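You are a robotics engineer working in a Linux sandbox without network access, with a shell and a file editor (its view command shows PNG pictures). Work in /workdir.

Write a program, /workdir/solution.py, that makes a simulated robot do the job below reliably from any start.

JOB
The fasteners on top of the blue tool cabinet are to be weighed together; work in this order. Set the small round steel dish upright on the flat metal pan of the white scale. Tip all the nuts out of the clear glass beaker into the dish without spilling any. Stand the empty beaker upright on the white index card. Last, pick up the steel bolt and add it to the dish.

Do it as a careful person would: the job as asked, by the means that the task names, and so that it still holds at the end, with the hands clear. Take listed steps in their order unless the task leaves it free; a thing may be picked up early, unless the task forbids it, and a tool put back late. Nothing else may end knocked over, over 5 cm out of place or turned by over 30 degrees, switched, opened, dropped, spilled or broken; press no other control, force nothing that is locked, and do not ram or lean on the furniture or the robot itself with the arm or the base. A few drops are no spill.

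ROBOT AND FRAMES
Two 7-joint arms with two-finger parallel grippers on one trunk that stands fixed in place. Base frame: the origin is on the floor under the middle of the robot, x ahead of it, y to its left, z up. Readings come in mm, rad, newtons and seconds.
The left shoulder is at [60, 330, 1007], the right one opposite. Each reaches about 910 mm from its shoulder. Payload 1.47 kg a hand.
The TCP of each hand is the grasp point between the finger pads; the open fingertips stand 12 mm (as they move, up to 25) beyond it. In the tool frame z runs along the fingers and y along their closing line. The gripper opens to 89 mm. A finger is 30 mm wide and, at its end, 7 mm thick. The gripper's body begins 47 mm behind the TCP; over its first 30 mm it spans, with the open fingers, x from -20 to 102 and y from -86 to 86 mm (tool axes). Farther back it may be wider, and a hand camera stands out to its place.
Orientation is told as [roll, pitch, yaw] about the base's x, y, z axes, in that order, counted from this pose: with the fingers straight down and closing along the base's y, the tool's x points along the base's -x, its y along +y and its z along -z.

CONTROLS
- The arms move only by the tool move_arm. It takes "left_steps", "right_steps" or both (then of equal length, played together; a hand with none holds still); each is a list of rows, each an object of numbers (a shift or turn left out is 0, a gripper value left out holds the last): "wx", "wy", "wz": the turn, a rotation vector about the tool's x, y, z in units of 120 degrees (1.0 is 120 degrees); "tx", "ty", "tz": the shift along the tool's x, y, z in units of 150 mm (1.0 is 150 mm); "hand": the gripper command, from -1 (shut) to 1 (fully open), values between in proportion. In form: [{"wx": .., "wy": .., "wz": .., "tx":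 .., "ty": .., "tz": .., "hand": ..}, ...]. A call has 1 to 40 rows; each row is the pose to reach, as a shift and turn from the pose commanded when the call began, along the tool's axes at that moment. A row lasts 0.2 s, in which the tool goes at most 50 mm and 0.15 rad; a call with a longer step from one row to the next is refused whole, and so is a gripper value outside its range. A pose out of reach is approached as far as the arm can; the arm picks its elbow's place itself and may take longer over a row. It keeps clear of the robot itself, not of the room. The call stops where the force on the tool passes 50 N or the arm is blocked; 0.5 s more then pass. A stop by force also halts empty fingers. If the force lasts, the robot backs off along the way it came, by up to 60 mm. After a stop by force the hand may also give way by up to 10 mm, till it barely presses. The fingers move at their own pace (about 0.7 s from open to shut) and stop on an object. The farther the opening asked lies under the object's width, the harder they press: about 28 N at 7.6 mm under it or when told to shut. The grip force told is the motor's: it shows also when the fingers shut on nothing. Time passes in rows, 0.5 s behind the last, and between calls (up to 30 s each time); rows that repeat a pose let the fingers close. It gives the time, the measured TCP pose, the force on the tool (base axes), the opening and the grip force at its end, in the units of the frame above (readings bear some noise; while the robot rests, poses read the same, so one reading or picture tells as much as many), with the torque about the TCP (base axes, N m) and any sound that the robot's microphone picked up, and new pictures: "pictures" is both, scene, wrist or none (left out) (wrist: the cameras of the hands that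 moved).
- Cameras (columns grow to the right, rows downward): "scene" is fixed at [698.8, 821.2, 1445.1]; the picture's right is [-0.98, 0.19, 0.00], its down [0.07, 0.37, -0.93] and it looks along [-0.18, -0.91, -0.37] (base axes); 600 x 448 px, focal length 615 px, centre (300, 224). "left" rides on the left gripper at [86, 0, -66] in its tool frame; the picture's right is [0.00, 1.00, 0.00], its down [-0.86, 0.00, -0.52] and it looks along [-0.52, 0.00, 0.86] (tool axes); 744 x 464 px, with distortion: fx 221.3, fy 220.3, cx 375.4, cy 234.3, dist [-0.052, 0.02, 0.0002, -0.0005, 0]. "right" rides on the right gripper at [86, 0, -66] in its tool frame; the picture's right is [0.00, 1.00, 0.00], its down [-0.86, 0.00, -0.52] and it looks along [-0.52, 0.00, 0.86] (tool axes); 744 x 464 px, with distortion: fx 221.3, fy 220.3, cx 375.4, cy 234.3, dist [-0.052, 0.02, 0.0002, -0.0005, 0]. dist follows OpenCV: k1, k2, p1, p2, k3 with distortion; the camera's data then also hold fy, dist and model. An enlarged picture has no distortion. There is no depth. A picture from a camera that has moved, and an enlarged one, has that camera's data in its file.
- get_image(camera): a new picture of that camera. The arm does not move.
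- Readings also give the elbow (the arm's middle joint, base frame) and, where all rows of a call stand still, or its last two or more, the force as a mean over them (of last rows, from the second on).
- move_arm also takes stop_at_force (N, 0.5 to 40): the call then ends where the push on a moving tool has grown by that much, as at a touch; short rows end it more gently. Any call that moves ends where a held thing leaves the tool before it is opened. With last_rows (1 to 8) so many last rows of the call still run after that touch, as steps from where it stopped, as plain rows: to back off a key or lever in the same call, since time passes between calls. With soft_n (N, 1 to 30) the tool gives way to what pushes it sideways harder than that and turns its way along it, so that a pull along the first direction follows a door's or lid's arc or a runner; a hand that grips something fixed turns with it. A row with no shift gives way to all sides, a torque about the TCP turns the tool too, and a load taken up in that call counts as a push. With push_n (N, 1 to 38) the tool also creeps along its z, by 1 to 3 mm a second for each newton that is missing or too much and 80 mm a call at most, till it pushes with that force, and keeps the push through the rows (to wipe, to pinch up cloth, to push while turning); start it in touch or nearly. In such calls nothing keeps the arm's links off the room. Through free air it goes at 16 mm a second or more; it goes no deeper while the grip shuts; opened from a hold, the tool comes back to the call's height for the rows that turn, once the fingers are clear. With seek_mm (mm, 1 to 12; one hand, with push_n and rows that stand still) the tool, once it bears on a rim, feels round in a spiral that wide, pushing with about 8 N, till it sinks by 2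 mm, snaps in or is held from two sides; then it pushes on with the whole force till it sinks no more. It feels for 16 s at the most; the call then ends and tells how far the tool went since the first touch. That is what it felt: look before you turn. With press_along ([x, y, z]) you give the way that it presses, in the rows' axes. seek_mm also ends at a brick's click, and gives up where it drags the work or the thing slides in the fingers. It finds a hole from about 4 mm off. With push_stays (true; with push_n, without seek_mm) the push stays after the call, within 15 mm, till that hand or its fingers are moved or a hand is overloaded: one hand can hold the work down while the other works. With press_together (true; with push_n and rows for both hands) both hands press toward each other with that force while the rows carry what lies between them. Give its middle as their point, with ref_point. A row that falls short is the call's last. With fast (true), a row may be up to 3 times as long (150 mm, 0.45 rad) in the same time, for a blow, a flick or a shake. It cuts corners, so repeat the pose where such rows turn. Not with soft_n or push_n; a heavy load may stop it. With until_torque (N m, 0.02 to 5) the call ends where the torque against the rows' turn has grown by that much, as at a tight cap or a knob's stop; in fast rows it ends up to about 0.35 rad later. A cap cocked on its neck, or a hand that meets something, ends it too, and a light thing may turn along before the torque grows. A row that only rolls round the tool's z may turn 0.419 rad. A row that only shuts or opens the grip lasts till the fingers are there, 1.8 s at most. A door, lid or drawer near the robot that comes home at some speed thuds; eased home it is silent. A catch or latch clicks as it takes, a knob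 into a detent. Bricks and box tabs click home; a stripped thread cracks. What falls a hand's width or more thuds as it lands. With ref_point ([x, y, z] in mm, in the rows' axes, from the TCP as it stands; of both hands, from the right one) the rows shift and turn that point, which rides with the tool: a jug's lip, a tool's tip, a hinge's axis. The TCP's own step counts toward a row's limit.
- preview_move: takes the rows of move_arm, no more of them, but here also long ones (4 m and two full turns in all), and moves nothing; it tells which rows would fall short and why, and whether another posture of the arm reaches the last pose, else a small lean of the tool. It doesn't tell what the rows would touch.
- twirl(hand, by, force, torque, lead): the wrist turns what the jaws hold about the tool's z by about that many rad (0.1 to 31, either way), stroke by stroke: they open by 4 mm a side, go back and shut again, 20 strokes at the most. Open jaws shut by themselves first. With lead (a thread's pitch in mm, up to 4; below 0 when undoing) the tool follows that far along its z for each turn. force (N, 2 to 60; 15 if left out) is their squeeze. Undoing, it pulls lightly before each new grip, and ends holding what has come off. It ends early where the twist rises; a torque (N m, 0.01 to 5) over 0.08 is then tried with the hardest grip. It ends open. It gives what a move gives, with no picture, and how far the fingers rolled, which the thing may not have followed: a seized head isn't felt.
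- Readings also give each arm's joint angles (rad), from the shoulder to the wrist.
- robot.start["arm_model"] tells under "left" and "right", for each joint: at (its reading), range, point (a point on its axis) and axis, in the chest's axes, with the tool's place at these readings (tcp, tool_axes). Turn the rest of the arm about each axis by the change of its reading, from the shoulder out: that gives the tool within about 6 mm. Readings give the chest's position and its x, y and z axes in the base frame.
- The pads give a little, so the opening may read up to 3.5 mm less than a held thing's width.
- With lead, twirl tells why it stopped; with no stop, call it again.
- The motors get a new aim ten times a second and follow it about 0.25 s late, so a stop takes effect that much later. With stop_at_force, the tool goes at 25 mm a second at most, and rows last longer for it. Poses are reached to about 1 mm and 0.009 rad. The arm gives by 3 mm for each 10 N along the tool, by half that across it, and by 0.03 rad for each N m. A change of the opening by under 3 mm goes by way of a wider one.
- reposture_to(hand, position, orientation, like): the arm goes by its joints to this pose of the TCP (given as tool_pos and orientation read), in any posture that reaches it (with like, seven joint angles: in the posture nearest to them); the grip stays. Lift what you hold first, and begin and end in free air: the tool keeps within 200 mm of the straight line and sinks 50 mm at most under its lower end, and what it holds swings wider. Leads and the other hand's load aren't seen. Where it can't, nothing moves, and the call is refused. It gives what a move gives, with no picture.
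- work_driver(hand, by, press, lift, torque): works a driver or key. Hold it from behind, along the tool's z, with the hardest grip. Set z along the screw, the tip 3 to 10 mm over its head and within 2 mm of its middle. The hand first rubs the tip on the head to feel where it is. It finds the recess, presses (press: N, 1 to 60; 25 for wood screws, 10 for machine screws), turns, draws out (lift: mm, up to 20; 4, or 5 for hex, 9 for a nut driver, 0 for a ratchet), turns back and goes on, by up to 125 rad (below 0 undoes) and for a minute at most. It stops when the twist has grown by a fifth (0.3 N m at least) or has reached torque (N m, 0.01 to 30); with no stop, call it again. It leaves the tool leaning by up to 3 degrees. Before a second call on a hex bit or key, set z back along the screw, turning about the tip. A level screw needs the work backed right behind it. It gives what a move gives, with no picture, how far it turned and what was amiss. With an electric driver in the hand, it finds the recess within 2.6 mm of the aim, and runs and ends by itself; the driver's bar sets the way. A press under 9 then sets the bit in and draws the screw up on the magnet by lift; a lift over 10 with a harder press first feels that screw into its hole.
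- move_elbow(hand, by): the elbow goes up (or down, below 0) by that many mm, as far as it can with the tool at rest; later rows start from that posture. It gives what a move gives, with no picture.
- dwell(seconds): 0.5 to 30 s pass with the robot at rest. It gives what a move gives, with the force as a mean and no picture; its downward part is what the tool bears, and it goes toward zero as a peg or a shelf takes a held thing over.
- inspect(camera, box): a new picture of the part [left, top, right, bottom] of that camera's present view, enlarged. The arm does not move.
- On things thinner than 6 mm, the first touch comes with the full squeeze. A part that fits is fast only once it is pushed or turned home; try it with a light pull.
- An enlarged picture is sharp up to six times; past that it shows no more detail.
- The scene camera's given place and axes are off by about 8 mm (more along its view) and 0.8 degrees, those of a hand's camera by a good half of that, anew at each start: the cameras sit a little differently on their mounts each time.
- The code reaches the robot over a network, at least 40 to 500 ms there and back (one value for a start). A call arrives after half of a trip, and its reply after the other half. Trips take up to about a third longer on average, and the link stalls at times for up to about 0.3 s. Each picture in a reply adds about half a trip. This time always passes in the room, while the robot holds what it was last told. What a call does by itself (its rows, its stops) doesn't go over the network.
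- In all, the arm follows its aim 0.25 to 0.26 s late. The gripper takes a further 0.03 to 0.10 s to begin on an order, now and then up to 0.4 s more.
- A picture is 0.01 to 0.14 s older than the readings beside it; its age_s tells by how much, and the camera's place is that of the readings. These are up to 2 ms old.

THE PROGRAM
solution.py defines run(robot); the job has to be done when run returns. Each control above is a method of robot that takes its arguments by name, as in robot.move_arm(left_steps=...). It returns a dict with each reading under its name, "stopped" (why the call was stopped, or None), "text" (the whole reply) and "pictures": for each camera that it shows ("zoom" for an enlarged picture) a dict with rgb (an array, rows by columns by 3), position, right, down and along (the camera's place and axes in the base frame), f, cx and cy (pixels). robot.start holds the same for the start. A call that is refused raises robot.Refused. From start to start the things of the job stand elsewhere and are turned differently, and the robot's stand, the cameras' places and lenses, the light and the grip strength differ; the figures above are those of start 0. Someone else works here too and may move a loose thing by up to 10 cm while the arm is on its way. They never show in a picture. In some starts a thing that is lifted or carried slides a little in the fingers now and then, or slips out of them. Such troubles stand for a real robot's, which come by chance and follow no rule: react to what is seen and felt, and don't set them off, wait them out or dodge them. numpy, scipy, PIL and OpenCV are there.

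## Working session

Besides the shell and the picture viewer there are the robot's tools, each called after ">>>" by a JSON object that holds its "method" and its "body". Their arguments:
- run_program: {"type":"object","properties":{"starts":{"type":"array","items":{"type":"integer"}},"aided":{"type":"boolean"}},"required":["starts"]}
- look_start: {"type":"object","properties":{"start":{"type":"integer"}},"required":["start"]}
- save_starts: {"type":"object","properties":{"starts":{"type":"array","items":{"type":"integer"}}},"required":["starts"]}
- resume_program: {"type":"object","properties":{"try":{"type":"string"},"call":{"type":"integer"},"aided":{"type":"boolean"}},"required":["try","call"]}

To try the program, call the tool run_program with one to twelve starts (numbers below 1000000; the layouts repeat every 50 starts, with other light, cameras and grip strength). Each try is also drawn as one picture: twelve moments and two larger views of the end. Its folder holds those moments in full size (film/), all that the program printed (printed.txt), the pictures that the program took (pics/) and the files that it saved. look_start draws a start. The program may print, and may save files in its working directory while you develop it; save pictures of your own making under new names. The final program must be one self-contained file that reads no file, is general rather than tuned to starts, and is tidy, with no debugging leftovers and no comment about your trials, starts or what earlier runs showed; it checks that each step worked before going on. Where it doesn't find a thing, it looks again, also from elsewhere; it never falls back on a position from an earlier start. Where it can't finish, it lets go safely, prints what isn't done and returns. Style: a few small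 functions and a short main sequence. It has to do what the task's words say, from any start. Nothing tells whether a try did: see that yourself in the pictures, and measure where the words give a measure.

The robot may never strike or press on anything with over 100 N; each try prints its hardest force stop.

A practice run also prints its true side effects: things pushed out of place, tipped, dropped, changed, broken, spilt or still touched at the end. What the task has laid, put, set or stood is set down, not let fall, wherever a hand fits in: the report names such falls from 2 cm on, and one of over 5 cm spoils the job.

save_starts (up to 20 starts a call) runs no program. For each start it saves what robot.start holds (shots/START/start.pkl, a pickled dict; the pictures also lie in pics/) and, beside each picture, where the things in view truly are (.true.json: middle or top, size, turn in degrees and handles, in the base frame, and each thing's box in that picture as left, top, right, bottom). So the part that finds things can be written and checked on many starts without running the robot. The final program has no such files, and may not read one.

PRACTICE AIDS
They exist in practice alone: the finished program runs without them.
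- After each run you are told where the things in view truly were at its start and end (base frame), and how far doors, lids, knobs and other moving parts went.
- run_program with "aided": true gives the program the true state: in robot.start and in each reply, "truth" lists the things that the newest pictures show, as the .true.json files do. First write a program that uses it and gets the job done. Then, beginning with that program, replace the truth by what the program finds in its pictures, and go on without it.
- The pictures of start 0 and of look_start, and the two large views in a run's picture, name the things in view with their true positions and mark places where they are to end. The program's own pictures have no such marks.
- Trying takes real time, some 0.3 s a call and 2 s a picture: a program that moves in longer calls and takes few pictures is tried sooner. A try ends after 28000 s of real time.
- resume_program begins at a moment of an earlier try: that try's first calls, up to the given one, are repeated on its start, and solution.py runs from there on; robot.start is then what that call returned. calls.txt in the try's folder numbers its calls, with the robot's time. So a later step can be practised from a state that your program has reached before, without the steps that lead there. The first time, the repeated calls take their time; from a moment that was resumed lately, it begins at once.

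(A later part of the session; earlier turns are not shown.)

View /tmp/m.png

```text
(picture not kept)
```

```bash
cd /workdir && md5sum solution.py final.py old/final_v4.py && diff -rq parts old/parts_v4; ls runs | tail -3; sed -n '/^def low_pinch/,/^def carried/p;/^POUR_STAGES/p;/^def pour_pose/,/^def route_to_card/p' parts/c_paths.py; sed -n '/^def approach/,/^def set_down/p' parts/f_job.py
```

```text
a6092c099bd909927b262ce136b62be5  solution.py
a6092c099bd909927b262ce136b62be5  final.py
a6092c099bd909927b262ce136b62be5  old/final_v4.py
028_start344
028_start346
029_start333
POUR_STAGES = {0: 150, 25: 108, 45: 82, 75: 40, 90: 15, 103: 12, 118: 10}
def low_pinch(yaw, lean, slant, offset, width):
    """A grasp of that width with the fingertips just over the ground; offset counts along their end."""
    hold = turn(Z, yaw) @ turn(X, lean) @ turn(Y, slant) @ FINGERS_DOWN @ shift(offset, 0, -fingertip(width))
    lowest = carry(hold, finger_points(width + 10))[..., 2].min(-1)
    return Grasp(shift(z=1 - lowest) @ hold, (slant / 10) ** 2 + (offset / 4) ** 2 + (lowest / 2.5) ** 4)


def shank_grasp(_, side, slant, lean, offset):
    return low_pinch(180.0 * (side > 0), lean, slant, offset, 10)


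def ends_grasp(_, side, slant, skew, short):
    """Pinch the bolt by its ends, for where it lies along a wall and no finger fits in between.

    Both ends should be well on the pads, whether the wall stops the hand short of its aim or not.
    """
    yaw = np.copysign(90, side) + skew
    aim = low_pinch(yaw, 0, slant, np.clip(slant / 3, -11, 11), BOLT_LENGTH).hold
    aside, ends = place_of(turn(Z, yaw) @ shift(short)), grid(np.multiply((-0.5, 0.5), BOLT_LENGTH), [0], [5])
    across, _, along = np.hstack([carry(np.linalg.inv(hold), ends) for hold in (aim, aside @ aim)]).T
    beyond = np.maximum(along.max(0) + 3 - fingertip(BOLT_LENGTH), 0)
    return Grasp(aside @ aim, 40 + (np.abs(across).max(0) / 3) ** 2 + 3 * beyond ** 2, aside)


def carried(tool, hold):
def pour_pose(dish, hold, tilt, aim, twist):
    """The tool's pose with the beaker's lip low over the dish.

    aim is the heading of the fingers; twist is the angle between them and the way the beaker tips.
    """
    lip = shift(-25, 0, DISH_HEIGHT + POUR_STAGES[tilt])
    beaker = lip @ turn(Y, tilt) @ shift(-BEAKER_RADIUS, 0, -BEAKER_HEIGHT)
    tool = beaker @ turn(Z, twist - heading(hold[..., :3, 2])) @ hold
    return dish @ turn(Z, aim - heading(tool[..., :3, 2])) @ tool


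def route_to_pour(chain, world, hold, _, side, first_twist, last_twist, aim):
    parts = np.interp(list(POUR_STAGES), (90, max(POUR_STAGES)), (0, 1))
    twists = [np.copysign(first_twist + part * (last_twist - first_twist), side) for part in parts]
    poses = [pour_pose(world["dish"], hold, tilt, chain.bearing(world["dish"]) + aim, twist)
             for tilt, twist in zip(POUR_STAGES, twists)]
    return [Leg(poses + poses[-2::-1], 2 * BEAKER_RADIUS + 4, ["beaker"])]


def route_to_card(chain, world, hold, opening, aim):
def approach(cell, arm, aside):
    """Close in on the thing stage by stage, looking each time that it is still in its place."""
    name, entry = arm.handling.name, aside @ arm.hold
    arm.move(cell.world[name] @ entry @ BACK_OFF, speed=150, width=arm.handling.opening)
    for away, allowed in ((55, 15), (28, 12), (8, 10)):
        if cell.check(name, arm.look()) > allowed:
            raise Trouble(f"the {name} is no longer where it was")
        if arm.move(cell.world[name] @ entry @ shift(z=-away), speed=25, feel=True):
            raise Trouble(f"the fingers met something on their way to the {name}")
    if name == "bolt":
        return feel_for_bolt(arm, cell.world[name], aside)
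    arm.move(cell.world[name] @ arm.hold, speed=15, feel=True)
    if cell.check(name, arm.look()) > 12:
        raise Trouble(f"the {name} is not between the open fingers")


def feel_for_bolt(arm, bolt, aside):
    """Touch the ground, rise by as much as the closing fingers reach out, and edge in as far as there is room."""
    if arm.move(shift(z=-10) @ bolt @ aside @ arm.hold, speed=10, feel=True):
        arm.move(shift(z=0.5 + fingertip(arm.handling.held[0]) - fingertip(arm.handling.opening)) @ arm.pose)
    arm.move(raised(bolt @ np.linalg.inv(aside) @ arm.hold, arm.pose[2, 3]), speed=10, feel=True)


def pick_up(cell, name, *routes):
    """Take the thing with the hand that is best placed for it and for the routes; gives that arm."""
    for arm in cell.arms:
        arm.rise()
    plans = [(plan, arm) for arm in cell.arms for handling in HANDLINGS if handling.name == name
             if (plan := plan_pick(arm.chain, arm.joints, cell.world, handling, routes, cell.tried))]
    if not plans:
        raise Trouble(f"no hand has a clear way to the {name}")
    plan, arm = min(plans, key=lambda option: option[0].cost)
    arm.handling, arm.hold, arm.variants = plan.handling, plan.hold, plan.variants
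    cell.tried.append(cell.world[name] @ plan.hold)
    cell.bring(arm, plan.posture)
    approach(cell, arm, plan.aside)
    arm.trail = [raised(arm.pose @ np.linalg.inv(arm.hold), CARRY_HEIGHT)]
    arm.grip(0, name)
    if not plan.handling.held[0] < arm.width < plan.handling.held[1]:
        arm.grip(plan.handling.opening)
        raise Trouble(f"the fingers have not closed on the {name} as they should")
    arm.move(arm.trail[0] @ arm.hold, speed=70)
    return arm


def set_down(cell, arm, over, final, out):
```

```bash
cd /workdir && md5sum solution.py old/final_v4.py && wc -l parts/*.py && cat parts/a_geometry.py parts/b_plan.py
```

```text
a6092c099bd909927b262ce136b62be5  solution.py
a6092c099bd909927b262ce136b62be5  old/final_v4.py
  114 parts/a_geometry.py
  161 parts/b_plan.py
  170 parts/c_paths.py
  362 parts/d_vision.py
  116 parts/e_arm.py
  272 parts/f_job.py
 1195 total
"""Weigh the fasteners: dish onto the scale, nuts into the dish, beaker onto the card, bolt into the dish.

Lengths are in mm, angles in degrees (joints in rad), poses are 4x4 matrices in the base frame.
"""
from collections import namedtuple
from copy import copy
from functools import partial
from itertools import combinations

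import cv2
import numpy as np
from scipy.optimize import least_squares
from scipy.spatial.transform import Rotation

HANDS = ("left", "right")
X, Y, Z = np.eye(3)
RANDOM = np.random.default_rng(0)

# Sizes of the things. MAT is the height of the cabinet's top; the other heights count from a thing's foot.
CABINET, CABINET_LIP, MAT = (458, 674), 12, 960
SCALE, PAN, PAN_HEIGHT, PAN_TO_SCALE = (295, 270), (229, 268), 70, 32
DISH_RADIUS, DISH_HEIGHT, DISH_FLOOR, DISH_FLARE = 73, 42, 14, 15
BEAKER_RADIUS, BEAKER_HEIGHT = 35.5, 95
CARD = (127, 76)
BOLT_LENGTH, BOLT_HEIGHT = 58, 17
OPEN = 89


# ---------------------------------------------------------------- geometry

def shift(x=0.0, y=0.0, z=0.0):
    """Translation; like turn, it takes arrays and then gives a stack of poses."""
    offset = np.stack(np.broadcast_arrays(x, y, z), -1)
    pose = np.tile(np.eye(4), offset.shape[:-1] + (1, 1))
    pose[..., :3, 3] = offset
    return pose


def turn(axis, degrees):
    vector = np.radians(degrees)[..., None] * axis
    pose = np.tile(np.eye(4), vector.shape[:-1] + (1, 1))
    pose[..., :3, :3] = Rotation.from_rotvec(vector).as_matrix()
    return pose


def place_of(pose):
    return shift(*np.moveaxis(pose[..., :3, 3], -1, 0))


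def carry(pose, points):
    return points @ np.swapaxes(pose[..., :3, :3], -1, -2) + pose[..., None, :3, 3]


def heading(vector):
    return np.degrees(np.arctan2(vector[..., 1], vector[..., 0]))


def gap(a, b):
    """Shift and rotation vector, in base axes, that lead from pose a to pose b."""
    spin = Rotation.from_matrix(b[..., :3, :3] @ np.swapaxes(a[..., :3, :3], -1, -2))
    return b[..., :3, 3] - a[..., :3, 3], spin.as_rotvec()


def between(a, b, count):
    """count evenly spaced poses after a, the last one being b."""
    move, spin = gap(a, b)
    poses = []
    for part in np.arange(1, count + 1) / count:
        pose = turn(spin, np.degrees(part)) @ a
        pose[..., :3, 3] = a[..., :3, 3] + part * move
        poses.append(pose)
    return poses


def grid(xs, ys, zs):
    return np.stack(np.meshgrid(xs, ys, zs, indexing="ij"), -1).reshape(-1, 3).astype(float)


def box_distance(points, pose, size):
    """Signed distance to a box that stands on pose."""
    local = (points - pose[:3, 3]) @ pose[:3, :3] - Z * size[2] / 2
    outside = np.abs(local) - np.divide(size, 2)
    return np.linalg.norm(np.maximum(outside, 0), axis=-1) + np.minimum(outside.max(-1), 0)


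def cylinder_distance(points, pose, radius, height):
    local = points - pose[:3, 3]
    side, top = np.hypot(local[..., 0], local[..., 1]) - radius, local[..., 2] - height
    return np.hypot(np.maximum(side, 0), np.maximum(top, 0)) + np.minimum(np.maximum(side, top), 0)


def distance(a, b):
    return np.linalg.norm(gap(a, b)[0], axis=-1)


def raised(pose, height):
    """pose, moved straight up or down to that height."""
    return shift(z=height - pose[..., 2, 3]) @ pose


FINGERS_DOWN = turn(Y, 180)


class Trouble(Exception):
    """A move or a look did not turn out as it should."""


class Refusal(Trouble):
    """The robot would not make a move."""


class Lost(Exception):
    """A thing is not to be seen from anywhere."""


# ---------------------------------------------------------------- planning

class Chain:
    """Kinematics of one arm, for many postures at once."""

    def __init__(self, start, hand):
        model = start["arm_model"][hand]
        self.zero, self.axes = np.array(model["at"]), np.array(model["axis"])
        self.low, self.high = np.array(model["range"]).T
        self.points = np.array(model["point"]) + start["chest position"]
        self.tool = shift(*np.add(model["tcp"], start["chest position"]))
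        self.tool[:3, :3] = np.transpose(model["tool_axes"])
        self.shoulder = self.points[0]
        self.sense = np.sign(self.axes[0, 2])

    def forward(self, joints):
        pose, points, axes = np.tile(np.eye(4), (len(joints), 1, 1)), [], []
        for j in range(7):
            points.append(carry(pose, self.points[j:j + 1])[:, 0])
            axes.append(pose[:, :3, :3] @ self.axes[j])
            swing = turn(self.axes[j], np.degrees(joints[:, j] - self.zero[j]))
            swing[:, :3, 3] = self.points[j] - swing[:, :3, :3] @ self.points[j]
            pose = pose @ swing
        return pose @ self.tool, np.stack(points, 1), np.stack(axes, 1)

    def follow(self, joints, goal, rounds=2):
        """The smallest joint motion towards goal; also the miss in mm and the joints' places."""
        for remaining in range(rounds, -1, -1):
            tool, points, axes = self.forward(joints)
            move, spin = gap(tool, goal)
            miss = np.hstack([move, 200 * spin])
            if not remaining:
                return joints, np.linalg.norm(miss, axis=1), points
            slope = np.concatenate([np.cross(axes, tool[:, None, :3, 3] - points), 200 * axes], 2)
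            step = (slope @ np.linalg.solve(slope.swapaxes(1, 2) @ slope + 60 * np.eye(6), miss[..., None]))[..., 0]
            joints = joints + step / np.maximum(1, np.abs(step).max(1, keepdims=True) / 0.5)

    def bearing(self, pose):
        return heading(pose[..., :3, 3] - self.shoulder)

    def posture(self, goal, swivel):
        """An elbow-up posture for goal, with the elbow swung aside by about swivel."""
        wrist = (goal @ shift(z=-WRIST_BEHIND))[:, :3, 3]
        joints = np.tile([0, -0.2, 0, 1.2, 0, 1.0, 0], (len(goal), 1))
        joints[:, 0] = self.sense * np.radians(heading(wrist - self.shoulder)) + np.radians(swivel)
        joints[:, 2] = -np.radians(swivel)
        tool = self.forward(joints)[0]
        joints[:, 6] = self.sense * (gap(tool, goal)[1] * tool[:, :3, 2]).sum(1)
        joints = self.follow(joints, goal, 9)[0]
        joints[:, ::2] = (joints[:, ::2] + np.pi) % (2 * np.pi) - np.pi
        return joints


WRIST_BEHIND, LINK_RADIUS, ARM_LENGTH = 247, 48, 649


def fingertip(width):
    """How far the fingertips stand beyond the TCP."""
    return 12 + 13 * np.sqrt(1 - min(width / OPEN, 1) ** 2)


def finger_points(width):
    sides = np.array([-1, 1])
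    return grid((-15, 0, 15), sides * (width / 2 + 8), fingertip(width) - np.array([0, 14, 28]))


def hand_points(width):
    """Points on the outline of the knuckles, the gripper's body and what is mounted on it."""
    sides = np.array([-1, 1])
    return np.vstack([
        grid((-14, 14), sides * (width / 2 + 24), [fingertip(width) - 42]),
        grid((-10, 10), sides * (width / 2 + 42), (-50, -75)),
        grid((-24, 24), (-48, -16, 16, 48), [-47]),
        grid((-36, 0, 36), (-57, 0, 57), (-85, -120, -150)),
        grid([-58], (-22, 22), (-78, -118)),
        grid((75, 104), (-14, 14), (-62, -95))])


def link_points(tool, joints):
    """Centres of balls that fill the arm from the elbow to the flange."""
    elbow, wrist = joints[:, 3], joints[:, 5]
    flange, knee = (tool @ shift(z=-175))[:, :3, 3], (tool @ shift(z=-WRIST_BEHIND))[:, :3, 3]
    forearm = [elbow + part * (wrist - elbow) for part in (0, 0.25, 0.5, 0.75, 1)]
    return np.stack(forearm + [(wrist + knee) / 2, knee, flange], 1)


def room_distance(points, world):
    """Distance to the mat, the wall behind, the box on that wall and what stands beside the cabinet."""
    x, y, z = np.moveaxis((points - world["cabinet"][:3, 3]) @ world["cabinet"][:3, :3], -1, 0)
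    depth, width = np.divide(CABINET, 2)
    return np.minimum.reduce([
        z, depth + 10 - x,
        np.maximum.reduce([80 - x, 380 - z, np.abs(y) - 190]),
        np.maximum.reduce([width + 70 - np.abs(y), z - 130, -120 - x])])


def things_distance(points, world, ignore):
    local = (points - world["cabinet"][:3, 3]) @ world["cabinet"][:3, :3]
    to_lip = np.min(np.divide(CABINET, 2) - 9 - np.abs(local[..., :2]), -1)
    distances = [np.maximum(to_lip, local[..., 2] - CABINET_LIP)]
    shapes = {
        "pan": lambda pose: box_distance(points, pose @ shift(PAN_TO_SCALE, 0, -PAN_HEIGHT), (*SCALE, PAN_HEIGHT)),
        "dish": lambda pose: cylinder_distance(points, pose, DISH_RADIUS + 2, DISH_HEIGHT),
        "beaker": lambda pose: cylinder_distance(points, pose, BEAKER_RADIUS + 3, BEAKER_HEIGHT),
        "bolt": lambda pose: box_distance(points, pose, (BOLT_LENGTH, 20, BOLT_HEIGHT))}
    distances += [shape(world[name]) for name, shape in shapes.items() if name in world and name not in ignore]
    return np.minimum.reduce(distances)


def clearance(tool, joints, world, width, ignore):
    """The least distance of fingers, hand and arm from all but the ignored things."""
    hand, links = carry(tool, hand_points(width)), link_points(tool, joints)
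    return np.minimum.reduce([
        things_distance(carry(tool, finger_points(width)), world, ignore).min(1) + 5,
        np.minimum(room_distance(hand, world), things_distance(hand, world, ignore)).min(1),
        np.minimum(room_distance(links, world), things_distance(links, world, ignore)).min(1) - LINK_RADIUS - 5])


Leg = namedtuple("Leg", "goals width ignore cost", defaults=((), 0))


def judge(chain, joints, legs, world, came_from=None):
    """Cost and least margin of each candidate path; came_from is a posture that is left by the joints."""
    tool, margins, cost = chain.forward(joints)[0], [], sum(leg.cost for leg in legs)
    for part in np.linspace(0.15, 0.85, 5) if came_from is not None else ():
        passing, points, _ = chain.forward(came_from + part * (joints - came_from))
        margins.append([clearance(passing, points, world, OPEN, ()) - 25] + [np.full(len(joints), 99)] * 3)
    for goals, width, ignore, _ in legs:
        for goal in goals:
            goal = np.broadcast_to(goal, tool.shape)
            move, spin = gap(tool, goal)
            steps = np.median(np.maximum(np.linalg.norm(move, axis=1) / 60, np.linalg.norm(spin, axis=1) / 0.2))
            for tool in between(tool, goal, int(steps) + 1):
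                before = joints
                joints, miss, points = chain.follow(joints, tool)
                cost = cost + np.abs(joints - before).sum(1)
                stretch = np.linalg.norm(points[:, 5] - chain.shoulder, axis=1)
                margins.append([
                    clearance(tool, points, world, width, ignore),
                    np.minimum(joints - chain.low, chain.high - joints).min(1) * 60,
                    np.minimum(ARM_LENGTH - stretch, stretch - 210) / 2,
                    10 - miss])
    shortfall = np.maximum(np.array([[25], [25], [20], [9]]) - margins, 0) ** 2
    return cost + (shortfall.max(0) / 15 + shortfall.sum(0) / 60).sum(0), np.min(margins, (0, 1))


def search(price, bounds, seeds=(), count=480):
    """Evolve the parameters within bounds that price likes best: (cost, parameters), or None if none is safe."""
    low, high = np.array(bounds, float).T
    params = np.vstack([RANDOM.uniform(low, high, (count, len(low))), *seeds])
    for spread in (0.1, 0.06, 0.03, None):
        cost, margin = price(*params.T)
        safe = margin > 4
        order = np.argsort(cost + 1000 * ~safe)
        if spread is None:
            return (cost[order[0]], params[order[0]]) if safe[order[0]] else None
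        best = params[order[:12]]
        noise = RANDOM.normal(0, spread, (count // 24, *best.shape)) * (high - low)
        params = np.vstack([best, *np.clip(best + noise, low, high)])
```

```bash
cd /workdir && cat parts/c_paths.py parts/e_arm.py
```

```text
# ---------------------------------------------------------------- grasps and routes
# A grasp gives the tool's pose in the thing's own frame (the "hold"). A route gives the legs
# along which a held thing goes on. The last arguments of both are left to the search.

# aside is the shift from the hold to where the hand comes down before it edges in.
Grasp = namedtuple("Grasp", "hold cost aside", defaults=(0, shift([0])))

BACK_OFF = shift(z=-90)
CARRY_HEIGHT, FREE_HEIGHT = MAT + 130, MAT + 220
# The beaker's tilt at each stage of the pour, and the height of its lip over the dish's rim.
POUR_STAGES = {0: 150, 25: 108, 45: 82, 75: 40, 90: 15, 103: 12, 118: 10}


def dish_grasp(facing, around, slant, side):
    """Pinch the flared wall, one finger inside and just over the floor."""
    wall = turn(Z, facing + 180 + around) @ shift(DISH_RADIUS - 1, 0, DISH_HEIGHT) @ turn(Y, DISH_FLARE)
    lean = turn(Z, np.copysign(90, side)) @ turn(Y, slant) @ FINGERS_DOWN
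    depth = -carry(lean, finger_points(0))[..., 2].min(-1)
    return Grasp(wall @ shift(z=depth - (DISH_HEIGHT - DISH_FLOOR - 3)) @ lean, np.maximum(slant - 20, 0) * 0.3)


def beaker_grasp(facing, around, slope):
    """Clasp the upper half from the side, the hand sloping down with its camera on top."""
    return Grasp(turn(Z, facing + around) @ shift(-5, 0, BEAKER_HEIGHT - 33) @ turn(Y, 90 + slope) @ turn(Z, 180))


def low_pinch(yaw, lean, slant, offset, width):
    """A grasp of that width with the fingertips just over the ground; offset counts along their end."""
    hold = turn(Z, yaw) @ turn(X, lean) @ turn(Y, slant) @ FINGERS_DOWN @ shift(offset, 0, -fingertip(width))
    lowest = carry(hold, finger_points(width + 10))[..., 2].min(-1)
    return Grasp(shift(z=1 - lowest) @ hold, (slant / 10) ** 2 + (offset / 4) ** 2 + (lowest / 2.5) ** 4)


def shank_grasp(_, side, slant, lean, offset):
    return low_pinch(180.0 * (side > 0), lean, slant, offset, 10)


def ends_grasp(_, side, slant, skew, short):
    """Pinch the bolt by its ends, for where it lies along a wall and no finger fits in between.

    Both ends should be well on the pads, whether the wall stops the hand short of its aim or not.
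    """
    yaw = np.copysign(90, side) + skew
    aim = low_pinch(yaw, 0, slant, np.clip(slant / 3, -11, 11), BOLT_LENGTH).hold
    aside, ends = place_of(turn(Z, yaw) @ shift(short)), grid(np.multiply((-0.5, 0.5), BOLT_LENGTH), [0], [5])
    across, _, along = np.hstack([carry(np.linalg.inv(hold), ends) for hold in (aim, aside @ aim)]).T
    beyond = np.maximum(along.max(0) + 3 - fingertip(BOLT_LENGTH), 0)
    return Grasp(aside @ aim, 40 + (np.abs(across).max(0) / 3) ** 2 + 3 * beyond ** 2, aside)


def carried(tool, hold):
    """The tool's pose straight above, with the held thing at the height at which it is carried."""
    return raised(tool @ np.linalg.inv(hold), CARRY_HEIGHT) @ hold


def upright(spot, hold, aim):
    """The tool's pose with the held thing upright on spot and the closing line across the heading aim."""
    return place_of(spot) @ turn(Z, aim + 90 - heading(hold[..., :3, 1])) @ hold


def route_to_pan(chain, world, hold, opening, aim, short):
    spot = place_of(world["pan"]) @ turn(Z, chain.bearing(world["pan"])) @ shift(-short)
    final = upright(spot, hold, chain.bearing(spot) + aim)
    return [Leg([carried(final, hold), final, final @ BACK_OFF], opening, ["dish"], short * 0.3)]


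def pour_pose(dish, hold, tilt, aim, twist):
    """The tool's pose with the beaker's lip low over the dish.

    aim is the heading of the fingers; twist is the angle between them and the way the beaker tips.
    """
    lip = shift(-25, 0, DISH_HEIGHT + POUR_STAGES[tilt])
    beaker = lip @ turn(Y, tilt) @ shift(-BEAKER_RADIUS, 0, -BEAKER_HEIGHT)
    tool = beaker @ turn(Z, twist - heading(hold[..., :3, 2])) @ hold
    return dish @ turn(Z, aim - heading(tool[..., :3, 2])) @ tool


def route_to_pour(chain, world, hold, _, side, first_twist, last_twist, aim):
    parts = np.interp(list(POUR_STAGES), (90, max(POUR_STAGES)), (0, 1))
    twists = [np.copysign(first_twist + part * (last_twist - first_twist), side) for part in parts]
    poses = [pour_pose(world["dish"], hold, tilt, chain.bearing(world["dish"]) + aim, twist)
             for tilt, twist in zip(POUR_STAGES, twists)]
    return [Leg(poses + poses[-2::-1], 2 * BEAKER_RADIUS + 4, ["beaker"])]


def route_to_card(chain, world, hold, opening, aim):
    """By way of a place short of the card, from where the camera sees all of it."""
    aim = aim + chain.bearing(world["card"])
    final = upright(world["card"], hold, aim + 180)
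    short = upright(place_of(world["card"]) @ turn(Z, aim) @ shift(-120), hold, aim + 180)
    return [Leg([carried(short, hold), carried(final, hold), final, final @ BACK_OFF], opening, ["beaker"])]


def route_into_dish(chain, world, hold, opening, aim, tip):
    floor = world["dish"] @ shift(z=DISH_FLOOR + 25 * np.sin(np.radians(tip)))
    final = floor @ turn(Z, chain.bearing(floor)) @ turn(Y, -tip) @ upright(np.eye(4), hold, aim)
    over = shift(z=65) @ final
    return [Leg([over], opening, ["bolt"], (tip / 7) ** 2), Leg([final, over], opening, ["bolt", "dish", "pan"])]


def staging(chain, hover):
    """A pose in free air, between the shoulder and hover, where the arm can change its posture."""
    out = (hover[..., :3, 3] - chain.shoulder)[..., :2]
    pull = out * np.minimum(520 / np.linalg.norm(out, axis=-1, keepdims=True) - 1, 0)
    return shift(*np.moveaxis(pull, -1, 0)) @ raised(hover, FREE_HEIGHT)


def view_pose(target, aim, slope, roll, away):
    """The fingers point at target, so that the hand's camera sees it just beyond them."""
    return place_of(target) @ turn(Z, aim) @ turn(Y, 90 + slope) @ turn(Z, 180 + roll) @ shift(z=-away)


Choice = namedtuple("Choice", "make bounds")
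TO_PAN = Choice(route_to_pan, ((-180, 180), (0, 25)))
TO_POUR = Choice(route_to_pour, ((-1, 1), (25, 80), (25, 80), (-70, 70)))
TO_CARD = Choice(route_to_card, ((-110, 110),))
INTO_DISH = Choice(route_into_dish, ((-180, 180), (0, 35)))

# The ways to take the things: how far the fingers open for it, and between which widths they close on it.
Handling = namedtuple("Handling", "name opening held grasp")
HANDLINGS = [
    Handling("dish", 34, (1.5, 14), Choice(dish_grasp, ((-120, 120), (0, 50), (-1, 1)))),
    Handling("beaker", OPEN, (62, 80), Choice(beaker_grasp, ((-110, 110), (20, 30)))),
    Handling("bolt", 28, (6, 22), Choice(shank_grasp, ((-1, 1), (-35, 45), (-12, 12), (-9, 9)))),
    Handling("bolt", 78, (46, 66), Choice(ends_grasp, ((-1, 1), (-35, 45), (-30, 30), (-15, 15))))]

Plan = namedtuple("Plan", "cost handling posture hold aside variants")


def repetition(grasps, tried):
    """A cost for being like the tried grasps, so that one that has failed is not made over and over."""
    gaps = [gap(grasps, earlier) for earlier in tried]
    return sum(20 * np.exp(-(np.hstack([move / 30, spin / 0.4]) ** 2).sum(1)) for move, spin in gaps)


def plan_pick(chain, joints, world, handling, routes, tried):
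    """The best way to take a thing such that the routes can follow, or None."""
    name, opening, thing = handling.name, handling.opening, world[handling.name]
    choices = [handling.grasp, *routes]

    def path(swivel, *params):
        variants = dict(zip(choices, np.split(params, np.cumsum([len(choice.bounds) for choice in choices]))))
        hold, cost, aside = handling.grasp.make(chain.bearing(thing), *variants[handling.grasp])
        entry = thing @ aside @ hold
        stage = staging(chain, entry @ BACK_OFF)
        legs = [Leg([stage, entry @ BACK_OFF], opening, (), cost + repetition(thing @ hold, tried)),
                Leg([entry, thing @ hold, carried(thing @ hold, hold)], opening, [name])]
        for route in routes:
            legs += route.make(chain, world, hold, opening, *variants[route])
        return chain.posture(stage, swivel), legs, hold, aside, variants

    bounds = [(-50, 50)] + [bound for choice in choices for bound in choice.bounds]
    found = search(lambda *params: judge(chain, *path(*params)[:2], world, joints), bounds)
    if found:
        posture, _, hold, aside, variants = path(*found[1][:, None])
        return Plan(found[0], handling, posture, hold[0], aside[0], {route: variants[route][:, 0] for route in routes})


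def plan_view(chain, joints, world, target, wish):
    """A reachable posture for a look at target, as near as may be to the wished (aim, slope, roll, away)."""
    def path(swivel, aim, slope, roll, away):
        pose = view_pose(target, chain.bearing(target) + aim, slope, roll, away)
        off = np.array([aim, 2 * slope, roll, away / 3]).T - np.multiply(wish, (1, 2, 1, 1 / 3))
        return chain.posture(pose, swivel), [Leg([pose], OPEN, (), (off ** 2).sum(1) / 20 + np.abs(swivel) / 10)]

    bounds = [(-40, 40), (-70, 70), (30, 85), (-90, 90), (200, 450)]
    found = search(lambda *params: judge(chain, *path(*params), world, joints), bounds, [(0, *wish)], 120)
    return path(*found[1][:, None])[0] if found else None



# ---------------------------------------------------------------- the arms

PARKED = np.array([[-0.75, -0.85, 0, 2.1, 0, 1.6, 0]])
ROW_TIME, TOUCH, SHUT = 0.2, 3, 1.5


class Arm:
    """One arm with its camera. load names the held thing, trail lists the poses through which that has come."""

    def __init__(self, robot, hand, readings):
        self.robot, self.hand, self.readings = robot, hand, readings
        self.chain, self.correction = Chain(robot.start, hand), np.eye(4)
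        self.load = self.handling = self.hold = self.variants = self.trail = None

    @property
    def pose(self):
        pose = shift(*self.readings[self.hand + "_tool_pos"])
        pose[:3, :3] = Rotation.from_euler("xyz", self.readings[self.hand + "_orientation"]).as_matrix()
        return pose @ FINGERS_DOWN

    @property
    def joints(self):
        return np.array([self.readings[self.hand + "_joint angles"]])

    @property
    def width(self):
        return self.readings[self.hand + "_gripper_width"]

    def call(self, control, **arguments):
        """Run a control and check the load; tells whether the move ended at the touch that was asked for."""
        try:
            reply = control(**arguments)
        except self.robot.Refused as refusal:
            raise Refusal(refusal) from None
        self.readings.update(reply)
        stopped = reply["stopped"] or ""
        if self.load and self.width < SHUT:
            lost, self.load = self.load, None
            raise Trouble(f"the {lost} is not between the fingers")
        if stopped and "as much as was asked" not in stopped:
            raise Trouble(stopped)
        return bool(stopped)

    def move(self, *goals, speed=100, spin=30, width=None, feel=False):
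        """Go through goals at speed mm/s and spin deg/s; with feel, end at a touch and tell whether there was one."""
        poses = [self.pose]
        for goal in goals:
            way, angle = np.linalg.norm(gap(poses[-1], goal), axis=1)
            poses += between(poses[-1], goal, int(max(way / speed, np.degrees(angle) / spin) / ROW_TIME) + 1)
        grip = {} if width is None else {"hand": 2 * width / OPEN - 1}
        guard = {"stop_at_force": TOUCH} if feel else {}
        for row in range(1, len(poses), 40):
            steps = np.linalg.inv(poses[row - 1]) @ np.array(poses[row:row + 40])
            values = np.hstack([steps[:, :3, 3] / 150, Rotation.from_matrix(steps[:, :3, :3]).as_rotvec(True) / 120])
            rows = [dict(zip(("tx", "ty", "tz", "wx", "wy", "wz"), step), **grip) for step in values.tolist()]
            if self.call(self.robot.move_arm, **{self.hand + "_steps": rows}, **guard):
                return True
        way, angle = np.linalg.norm(gap(self.pose, poses[-1]), axis=1)
        if way > 9 or angle > 0.06:
            raise Trouble(f"the {self.hand} hand fell short of its goal")
        return False

    def grip(self, width, load=None):
        self.load = load
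        self.call(self.robot.move_arm, **{self.hand + "_steps": [{"hand": 2 * width / OPEN - 1}]})

    def rise(self):
        """Bring the hand straight up from among the things, then back into free air."""
        if self.pose[2, 3] < FREE_HEIGHT - 20:
            above = raised(self.pose, max(self.pose[2, 3], FREE_HEIGHT - 50))
            self.move(above, staging(self.chain, above), speed=150)

    def take_posture(self, joints, halvings=2):
        """Go by the joints; where that is refused, try it in shorter stretches."""
        if np.abs(joints - self.joints).max() < 0.1:
            return
        pose = self.chain.forward(joints)[0][0]
        angles = Rotation.from_matrix((pose @ FINGERS_DOWN)[:3, :3]).as_euler("xyz")
        try:
            self.call(self.robot.reposture_to, hand=self.hand, position=pose[:3, 3].tolist(),
                      orientation=angles.tolist(), like=joints[0].tolist())
        except Refusal:
            if not halvings:
                raise
            for goal in ((self.joints + joints) / 2, joints):
                self.take_posture(goal, halvings - 1)

    def look(self):
        """The camera's whole view, taken as an enlargement since that has no distortion."""
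        rows, columns = self.robot.start["pictures"][self.hand]["rgb"].shape[:2]
        data = self.robot.inspect(camera=self.hand, box=[0, 0, columns, rows])["pictures"]["zoom"]
        return Picture(data, self.correction, [carry(self.pose, hull) for hull in gripper_hulls(self.width)])

    def review_hold(self):
        """Look how the load has shifted in the fingers; gives the picture."""
        picture = self.look()
        hold = see_hold(picture, self.load, self.pose, self.hold)
        if hold is None:
            raise Trouble(f"the {self.load} does not sit in the fingers as it should")
        self.hold = hold
        return picture

    def route(self, world, choice):
        """The poses of a planned route, for the things' present places and the present hold."""
        legs = choice.make(self.chain, world, self.hold, self.handling.opening, *self.variants[choice])
        if judge(self.chain, self.joints, legs, world)[1][0] < 0:
            raise Trouble(f"no clear way on with the {self.load} in hand")
        return [goal for leg in legs for goal in leg.goals]

    def carry_along(self, world, choice):
        """Take the load to the beginning of a route."""
        goal = self.route(world, choice)[0]
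        self.move(goal)
        self.trail.append(goal @ np.linalg.inv(self.hold))
```

```bash
cd /workdir && cat parts/f_job.py
```

```text
# ---------------------------------------------------------------- keeping track

THINGS, ROUNDS = ("pan", "dish", "beaker", "card", "bolt"), 15
CHECK_REACH = {"dish": 130, "beaker": 130, "card": 130, "bolt": 30}
SURVEY_VIEWS = [(-30, 60, -45, 330), (0, 45, 0, 330), (30, 60, 45, 370), (0, 75, 0, 260)]


class Cell:
    """The robot's arms and what is known of the things: world maps a name to the pose of its foot."""

    def __init__(self, robot):
        readings = dict(robot.start)
        self.arms = [Arm(robot, hand, readings) for hand in HANDS]
        self.world, self.tried = {}, []
        self.calibrated = self.poured = self.spilt = self.bolt_added = False

    def holder(self, name):
        return next((arm for arm in self.arms if arm.load == name), None)

    def rests(self, name, base, within):
        """Whether the thing has been seen on base, no farther than within from its middle."""
        known = name in self.world and base in self.world and not self.holder(name)
        return known and distance(self.world[name], self.world[base]) < within

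    def bring(self, arm, posture):
        """Park the other arm, then give this one the posture."""
        for each in sorted(self.arms, key=lambda each: each is arm):
            each.rise()
            each.take_posture(posture if each is arm else PARKED)

    def check(self, name, picture):
        """Find a thing round its last known place; tells how far from there it is."""
        before = self.world[name]
        if not find(name, [picture], self.world, before, CHECK_REACH[name]):
            raise Trouble(f"the {name} is not to be seen where it should be")
        return distance(before, self.world[name])


def find_cabinet(cell):
    """Look from where the hands are, or else from farther back; gives the pictures."""
    pictures = []
    for again in range(3):
        for arm in cell.arms:
            if again:
                arm.move(shift(-25, 0, 15) @ arm.pose @ turn(Y, 12))
            pictures.append(arm.look())
        if find("cabinet", pictures, cell.world, shift(400, 0, MAT), 500):
            return pictures
    raise Lost("the cabinet was not found")


def views(cell, target):
    """Pictures of target by both hands, from several sides."""
    for arm in cell.arms:
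        for wish in SURVEY_VIEWS:
            posture = plan_view(arm.chain, arm.joints, cell.world, target, wish)
            if posture is not None:
                cell.bring(arm, posture)
                yield arm.look()


def sighted(cell, name, pictures):
    """Whether the pictures account for the thing; a bolt that is not on the mat may be in the dish."""
    if name == "bolt" and cell.bolt_added or find(name, pictures, cell.world, cell.world["cabinet"], 330):
        return True
    if name == "bolt" and cell.poured:
        cell.bolt_added = shows_bolt(pictures, cell.world["dish"])
    return name == "bolt" and cell.bolt_added


def survey(cell):
    """Find the things on the cabinet, adding views from elsewhere while one is missing; gives that one, if any."""
    world = cell.world
    pictures = [] if "cabinet" in world else find_cabinet(cell)
    for side in (0, 150, -150):
        pictures += views(cell, world["cabinet"] @ shift(-40, side))
        if not cell.calibrated:
            calibrate(pictures, [arm.correction for arm in cell.arms])
            cell.calibrated = find("cabinet", pictures, world, world["cabinet"], 30)
        missing = next((name for name in THINGS if not sighted(cell, name, pictures)), None)
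        if not missing:
            cell.spilt = cell.poured and shows_stray_nut(pictures, world)
            return None
    world.pop(missing, None)
    return missing


# ---------------------------------------------------------------- picking up and setting down

def approach(cell, arm, aside):
    """Close in on the thing stage by stage, looking each time that it is still in its place."""
    name, entry = arm.handling.name, aside @ arm.hold
    arm.move(cell.world[name] @ entry @ BACK_OFF, speed=150, width=arm.handling.opening)
    for away, allowed in ((55, 15), (28, 12), (8, 10)):
        if cell.check(name, arm.look()) > allowed:
            raise Trouble(f"the {name} is no longer where it was")
        if arm.move(cell.world[name] @ entry @ shift(z=-away), speed=25, feel=True):
            raise Trouble(f"the fingers met something on their way to the {name}")
    if name == "bolt":
        return feel_for_bolt(arm, cell.world[name], aside)
    arm.move(cell.world[name] @ arm.hold, speed=15, feel=True)
    if cell.check(name, arm.look()) > 12:
        raise Trouble(f"the {name} is not between the open fingers")


def feel_for_bolt(arm, bolt, aside):
    """Touch the ground, rise by as much as the closing fingers reach out, and edge in as far as there is room."""
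    if arm.move(shift(z=-10) @ bolt @ aside @ arm.hold, speed=10, feel=True):
        arm.move(shift(z=0.5 + fingertip(arm.handling.held[0]) - fingertip(arm.handling.opening)) @ arm.pose)
    arm.move(raised(bolt @ np.linalg.inv(aside) @ arm.hold, arm.pose[2, 3]), speed=10, feel=True)


def pick_up(cell, name, *routes):
    """Take the thing with the hand that is best placed for it and for the routes; gives that arm."""
    for arm in cell.arms:
        arm.rise()
    plans = [(plan, arm) for arm in cell.arms for handling in HANDLINGS if handling.name == name
             if (plan := plan_pick(arm.chain, arm.joints, cell.world, handling, routes, cell.tried))]
    if not plans:
        raise Trouble(f"no hand has a clear way to the {name}")
    plan, arm = min(plans, key=lambda option: option[0].cost)
    arm.handling, arm.hold, arm.variants = plan.handling, plan.hold, plan.variants
    cell.tried.append(cell.world[name] @ plan.hold)
    cell.bring(arm, plan.posture)
    approach(cell, arm, plan.aside)
    arm.trail = [raised(arm.pose @ np.linalg.inv(arm.hold), CARRY_HEIGHT)]
    arm.grip(0, name)
    if not plan.handling.held[0] < arm.width < plan.handling.held[1]:
        arm.grip(plan.handling.opening)
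        raise Trouble(f"the fingers have not closed on the {name} as they should")
    arm.move(arm.trail[0] @ arm.hold, speed=70)
    return arm


def set_down(cell, arm, over, final, out):
    """Lower the load until it bears on something, let go, and draw the hand back."""
    name = arm.load
    arm.move(over, speed=60)
    if not any(arm.move(shift(z=z) @ final, speed=speed, feel=True) for z, speed in ((25, 25), (-40, 12))):
        raise Trouble(f"the {name} met no support")
    cell.world[name] = place_of(final @ np.linalg.inv(arm.hold))
    arm.grip(arm.handling.opening)
    arm.move(out, speed=75)


def free_hands(cell):
    """Put what is held back where it was taken from, and bring both hands into free air."""
    for arm in cell.arms:
        if arm.load:
            arm.grip(0, arm.load)
            arm.move(raised(arm.pose, max(arm.pose[2, 3], (arm.trail[-1] @ arm.hold)[2, 3])))
            while arm.trail[1:]:
                arm.move(arm.trail[-1] @ arm.hold)
                arm.trail.pop()
            final = raised(arm.trail[0], cell.world[arm.load][2, 3]) @ arm.hold
            set_down(cell, arm, arm.trail[0] @ arm.hold, final, shift(z=60) @ final)
        arm.rise()


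# ---------------------------------------------------------------- the job

def set_dish_on_scale(cell):
    arm = pick_up(cell, "dish", TO_PAN)
    arm.review_hold()
    arm.carry_along(cell.world, TO_PAN)
    arm.review_hold()
    set_down(cell, arm, *arm.route(cell.world, TO_PAN))
    cell.check("dish", arm.look())


def review_beaker(arm):
    """Make sure that the beaker is still held well below its rim; gives the picture."""
    picture = arm.review_hold()
    if arm.hold[2, 3] > BEAKER_HEIGHT - 15:
        raise Trouble("the beaker has slid too far down in the fingers")
    return picture


def pour_nuts(cell):
    arm = pick_up(cell, "beaker", TO_POUR, TO_CARD)
    review_beaker(arm)
    arm.carry_along(cell.world, TO_POUR)
    review_beaker(arm)
    for stages in (slice(1, 3), slice(3, 4)):
        arm.move(*arm.route(cell.world, TO_POUR)[stages])
        moved = cell.check("dish", review_beaker(arm))
    if moved > 10 or set_dish_on_scale in steps_left(cell):
        raise Trouble("the dish is no longer where it was")
    poses = arm.route(cell.world, TO_POUR)
    for pose, spin in zip(poses[3:7], (30, 15, 4, 10)):
        arm.move(pose, spin=spin)
    nut_seen = True
    for way_back in (poses[7:-2], poses[-2:-1]):
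        arm.move(*way_back)
        nut_seen &= shows_nut(arm.review_hold(), arm.pose @ np.linalg.inv(arm.hold))
    arm.move(arm.route(cell.world, TO_POUR)[-1])
    cell.poured = not nut_seen


def stand_beaker_on_card(cell):
    arm = cell.holder("beaker") or pick_up(cell, "beaker", TO_CARD)
    arm.review_hold()
    arm.carry_along(cell.world, TO_CARD)
    cell.check("card", arm.review_hold())
    set_down(cell, arm, *arm.route(cell.world, TO_CARD)[1:])
    picture = arm.look()
    cell.check("beaker", picture)
    cell.check("card", picture)


def add_bolt(cell):
    arm = pick_up(cell, "bolt", INTO_DISH)
    arm.carry_along(cell.world, INTO_DISH)
    cell.check("dish", arm.look())
    set_down(cell, arm, *arm.route(cell.world, INTO_DISH))
    cell.bolt_added = shows_bolt([arm.look()], cell.world["dish"])


# What must have been found for each step. A thing needed only later may yet come out from behind another.
NEEDS = {set_dish_on_scale: THINGS[:3], pour_nuts: THINGS[:4], stand_beaker_on_card: THINGS[:4], add_bolt: THINGS}


def steps_left(cell):
    done = {set_dish_on_scale: cell.rests("dish", "pan", 45),
            pour_nuts: cell.poured,
            stand_beaker_on_card: cell.rests("beaker", "card", 15),
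            add_bolt: cell.bolt_added}
    return [step for step in done if not done[step]]


def work_round(cell):
    """Look everything over and take the steps that are left; tells whether there were none."""
    free_hands(cell)
    missing = survey(cell)
    steps = steps_left(cell)
    for step in steps:
        if missing in NEEDS[step]:
            raise (Lost if step is steps[0] else Trouble)(f"the {missing} was not found")
        step(cell)
        if step in steps_left(cell):
            raise Trouble(f"{step.__name__} has not had its effect")
    return not steps


def withdraw(cell):
    """Let go of what is still held and park both arms."""
    for _ in range(3):
        try:
            free_hands(cell)
            return cell.bring(None, PARKED)
        except Trouble as trouble:
            print("The hands are not cleared away yet:", trouble)


def run(robot):
    cell = Cell(robot)
    for _ in range(ROUNDS):
        try:
            if work_round(cell):
                break
        except Trouble as trouble:
            print("Looking again:", trouble)
        except Lost as lost:
            print("Giving up:", lost)
            break
    withdraw(cell)
    for step in steps_left(cell):
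        print("Not done:", step.__name__.replace("_", " "))
    if cell.spilt:
        print("Not done as asked: a nut lies spilt beside the dish")
```

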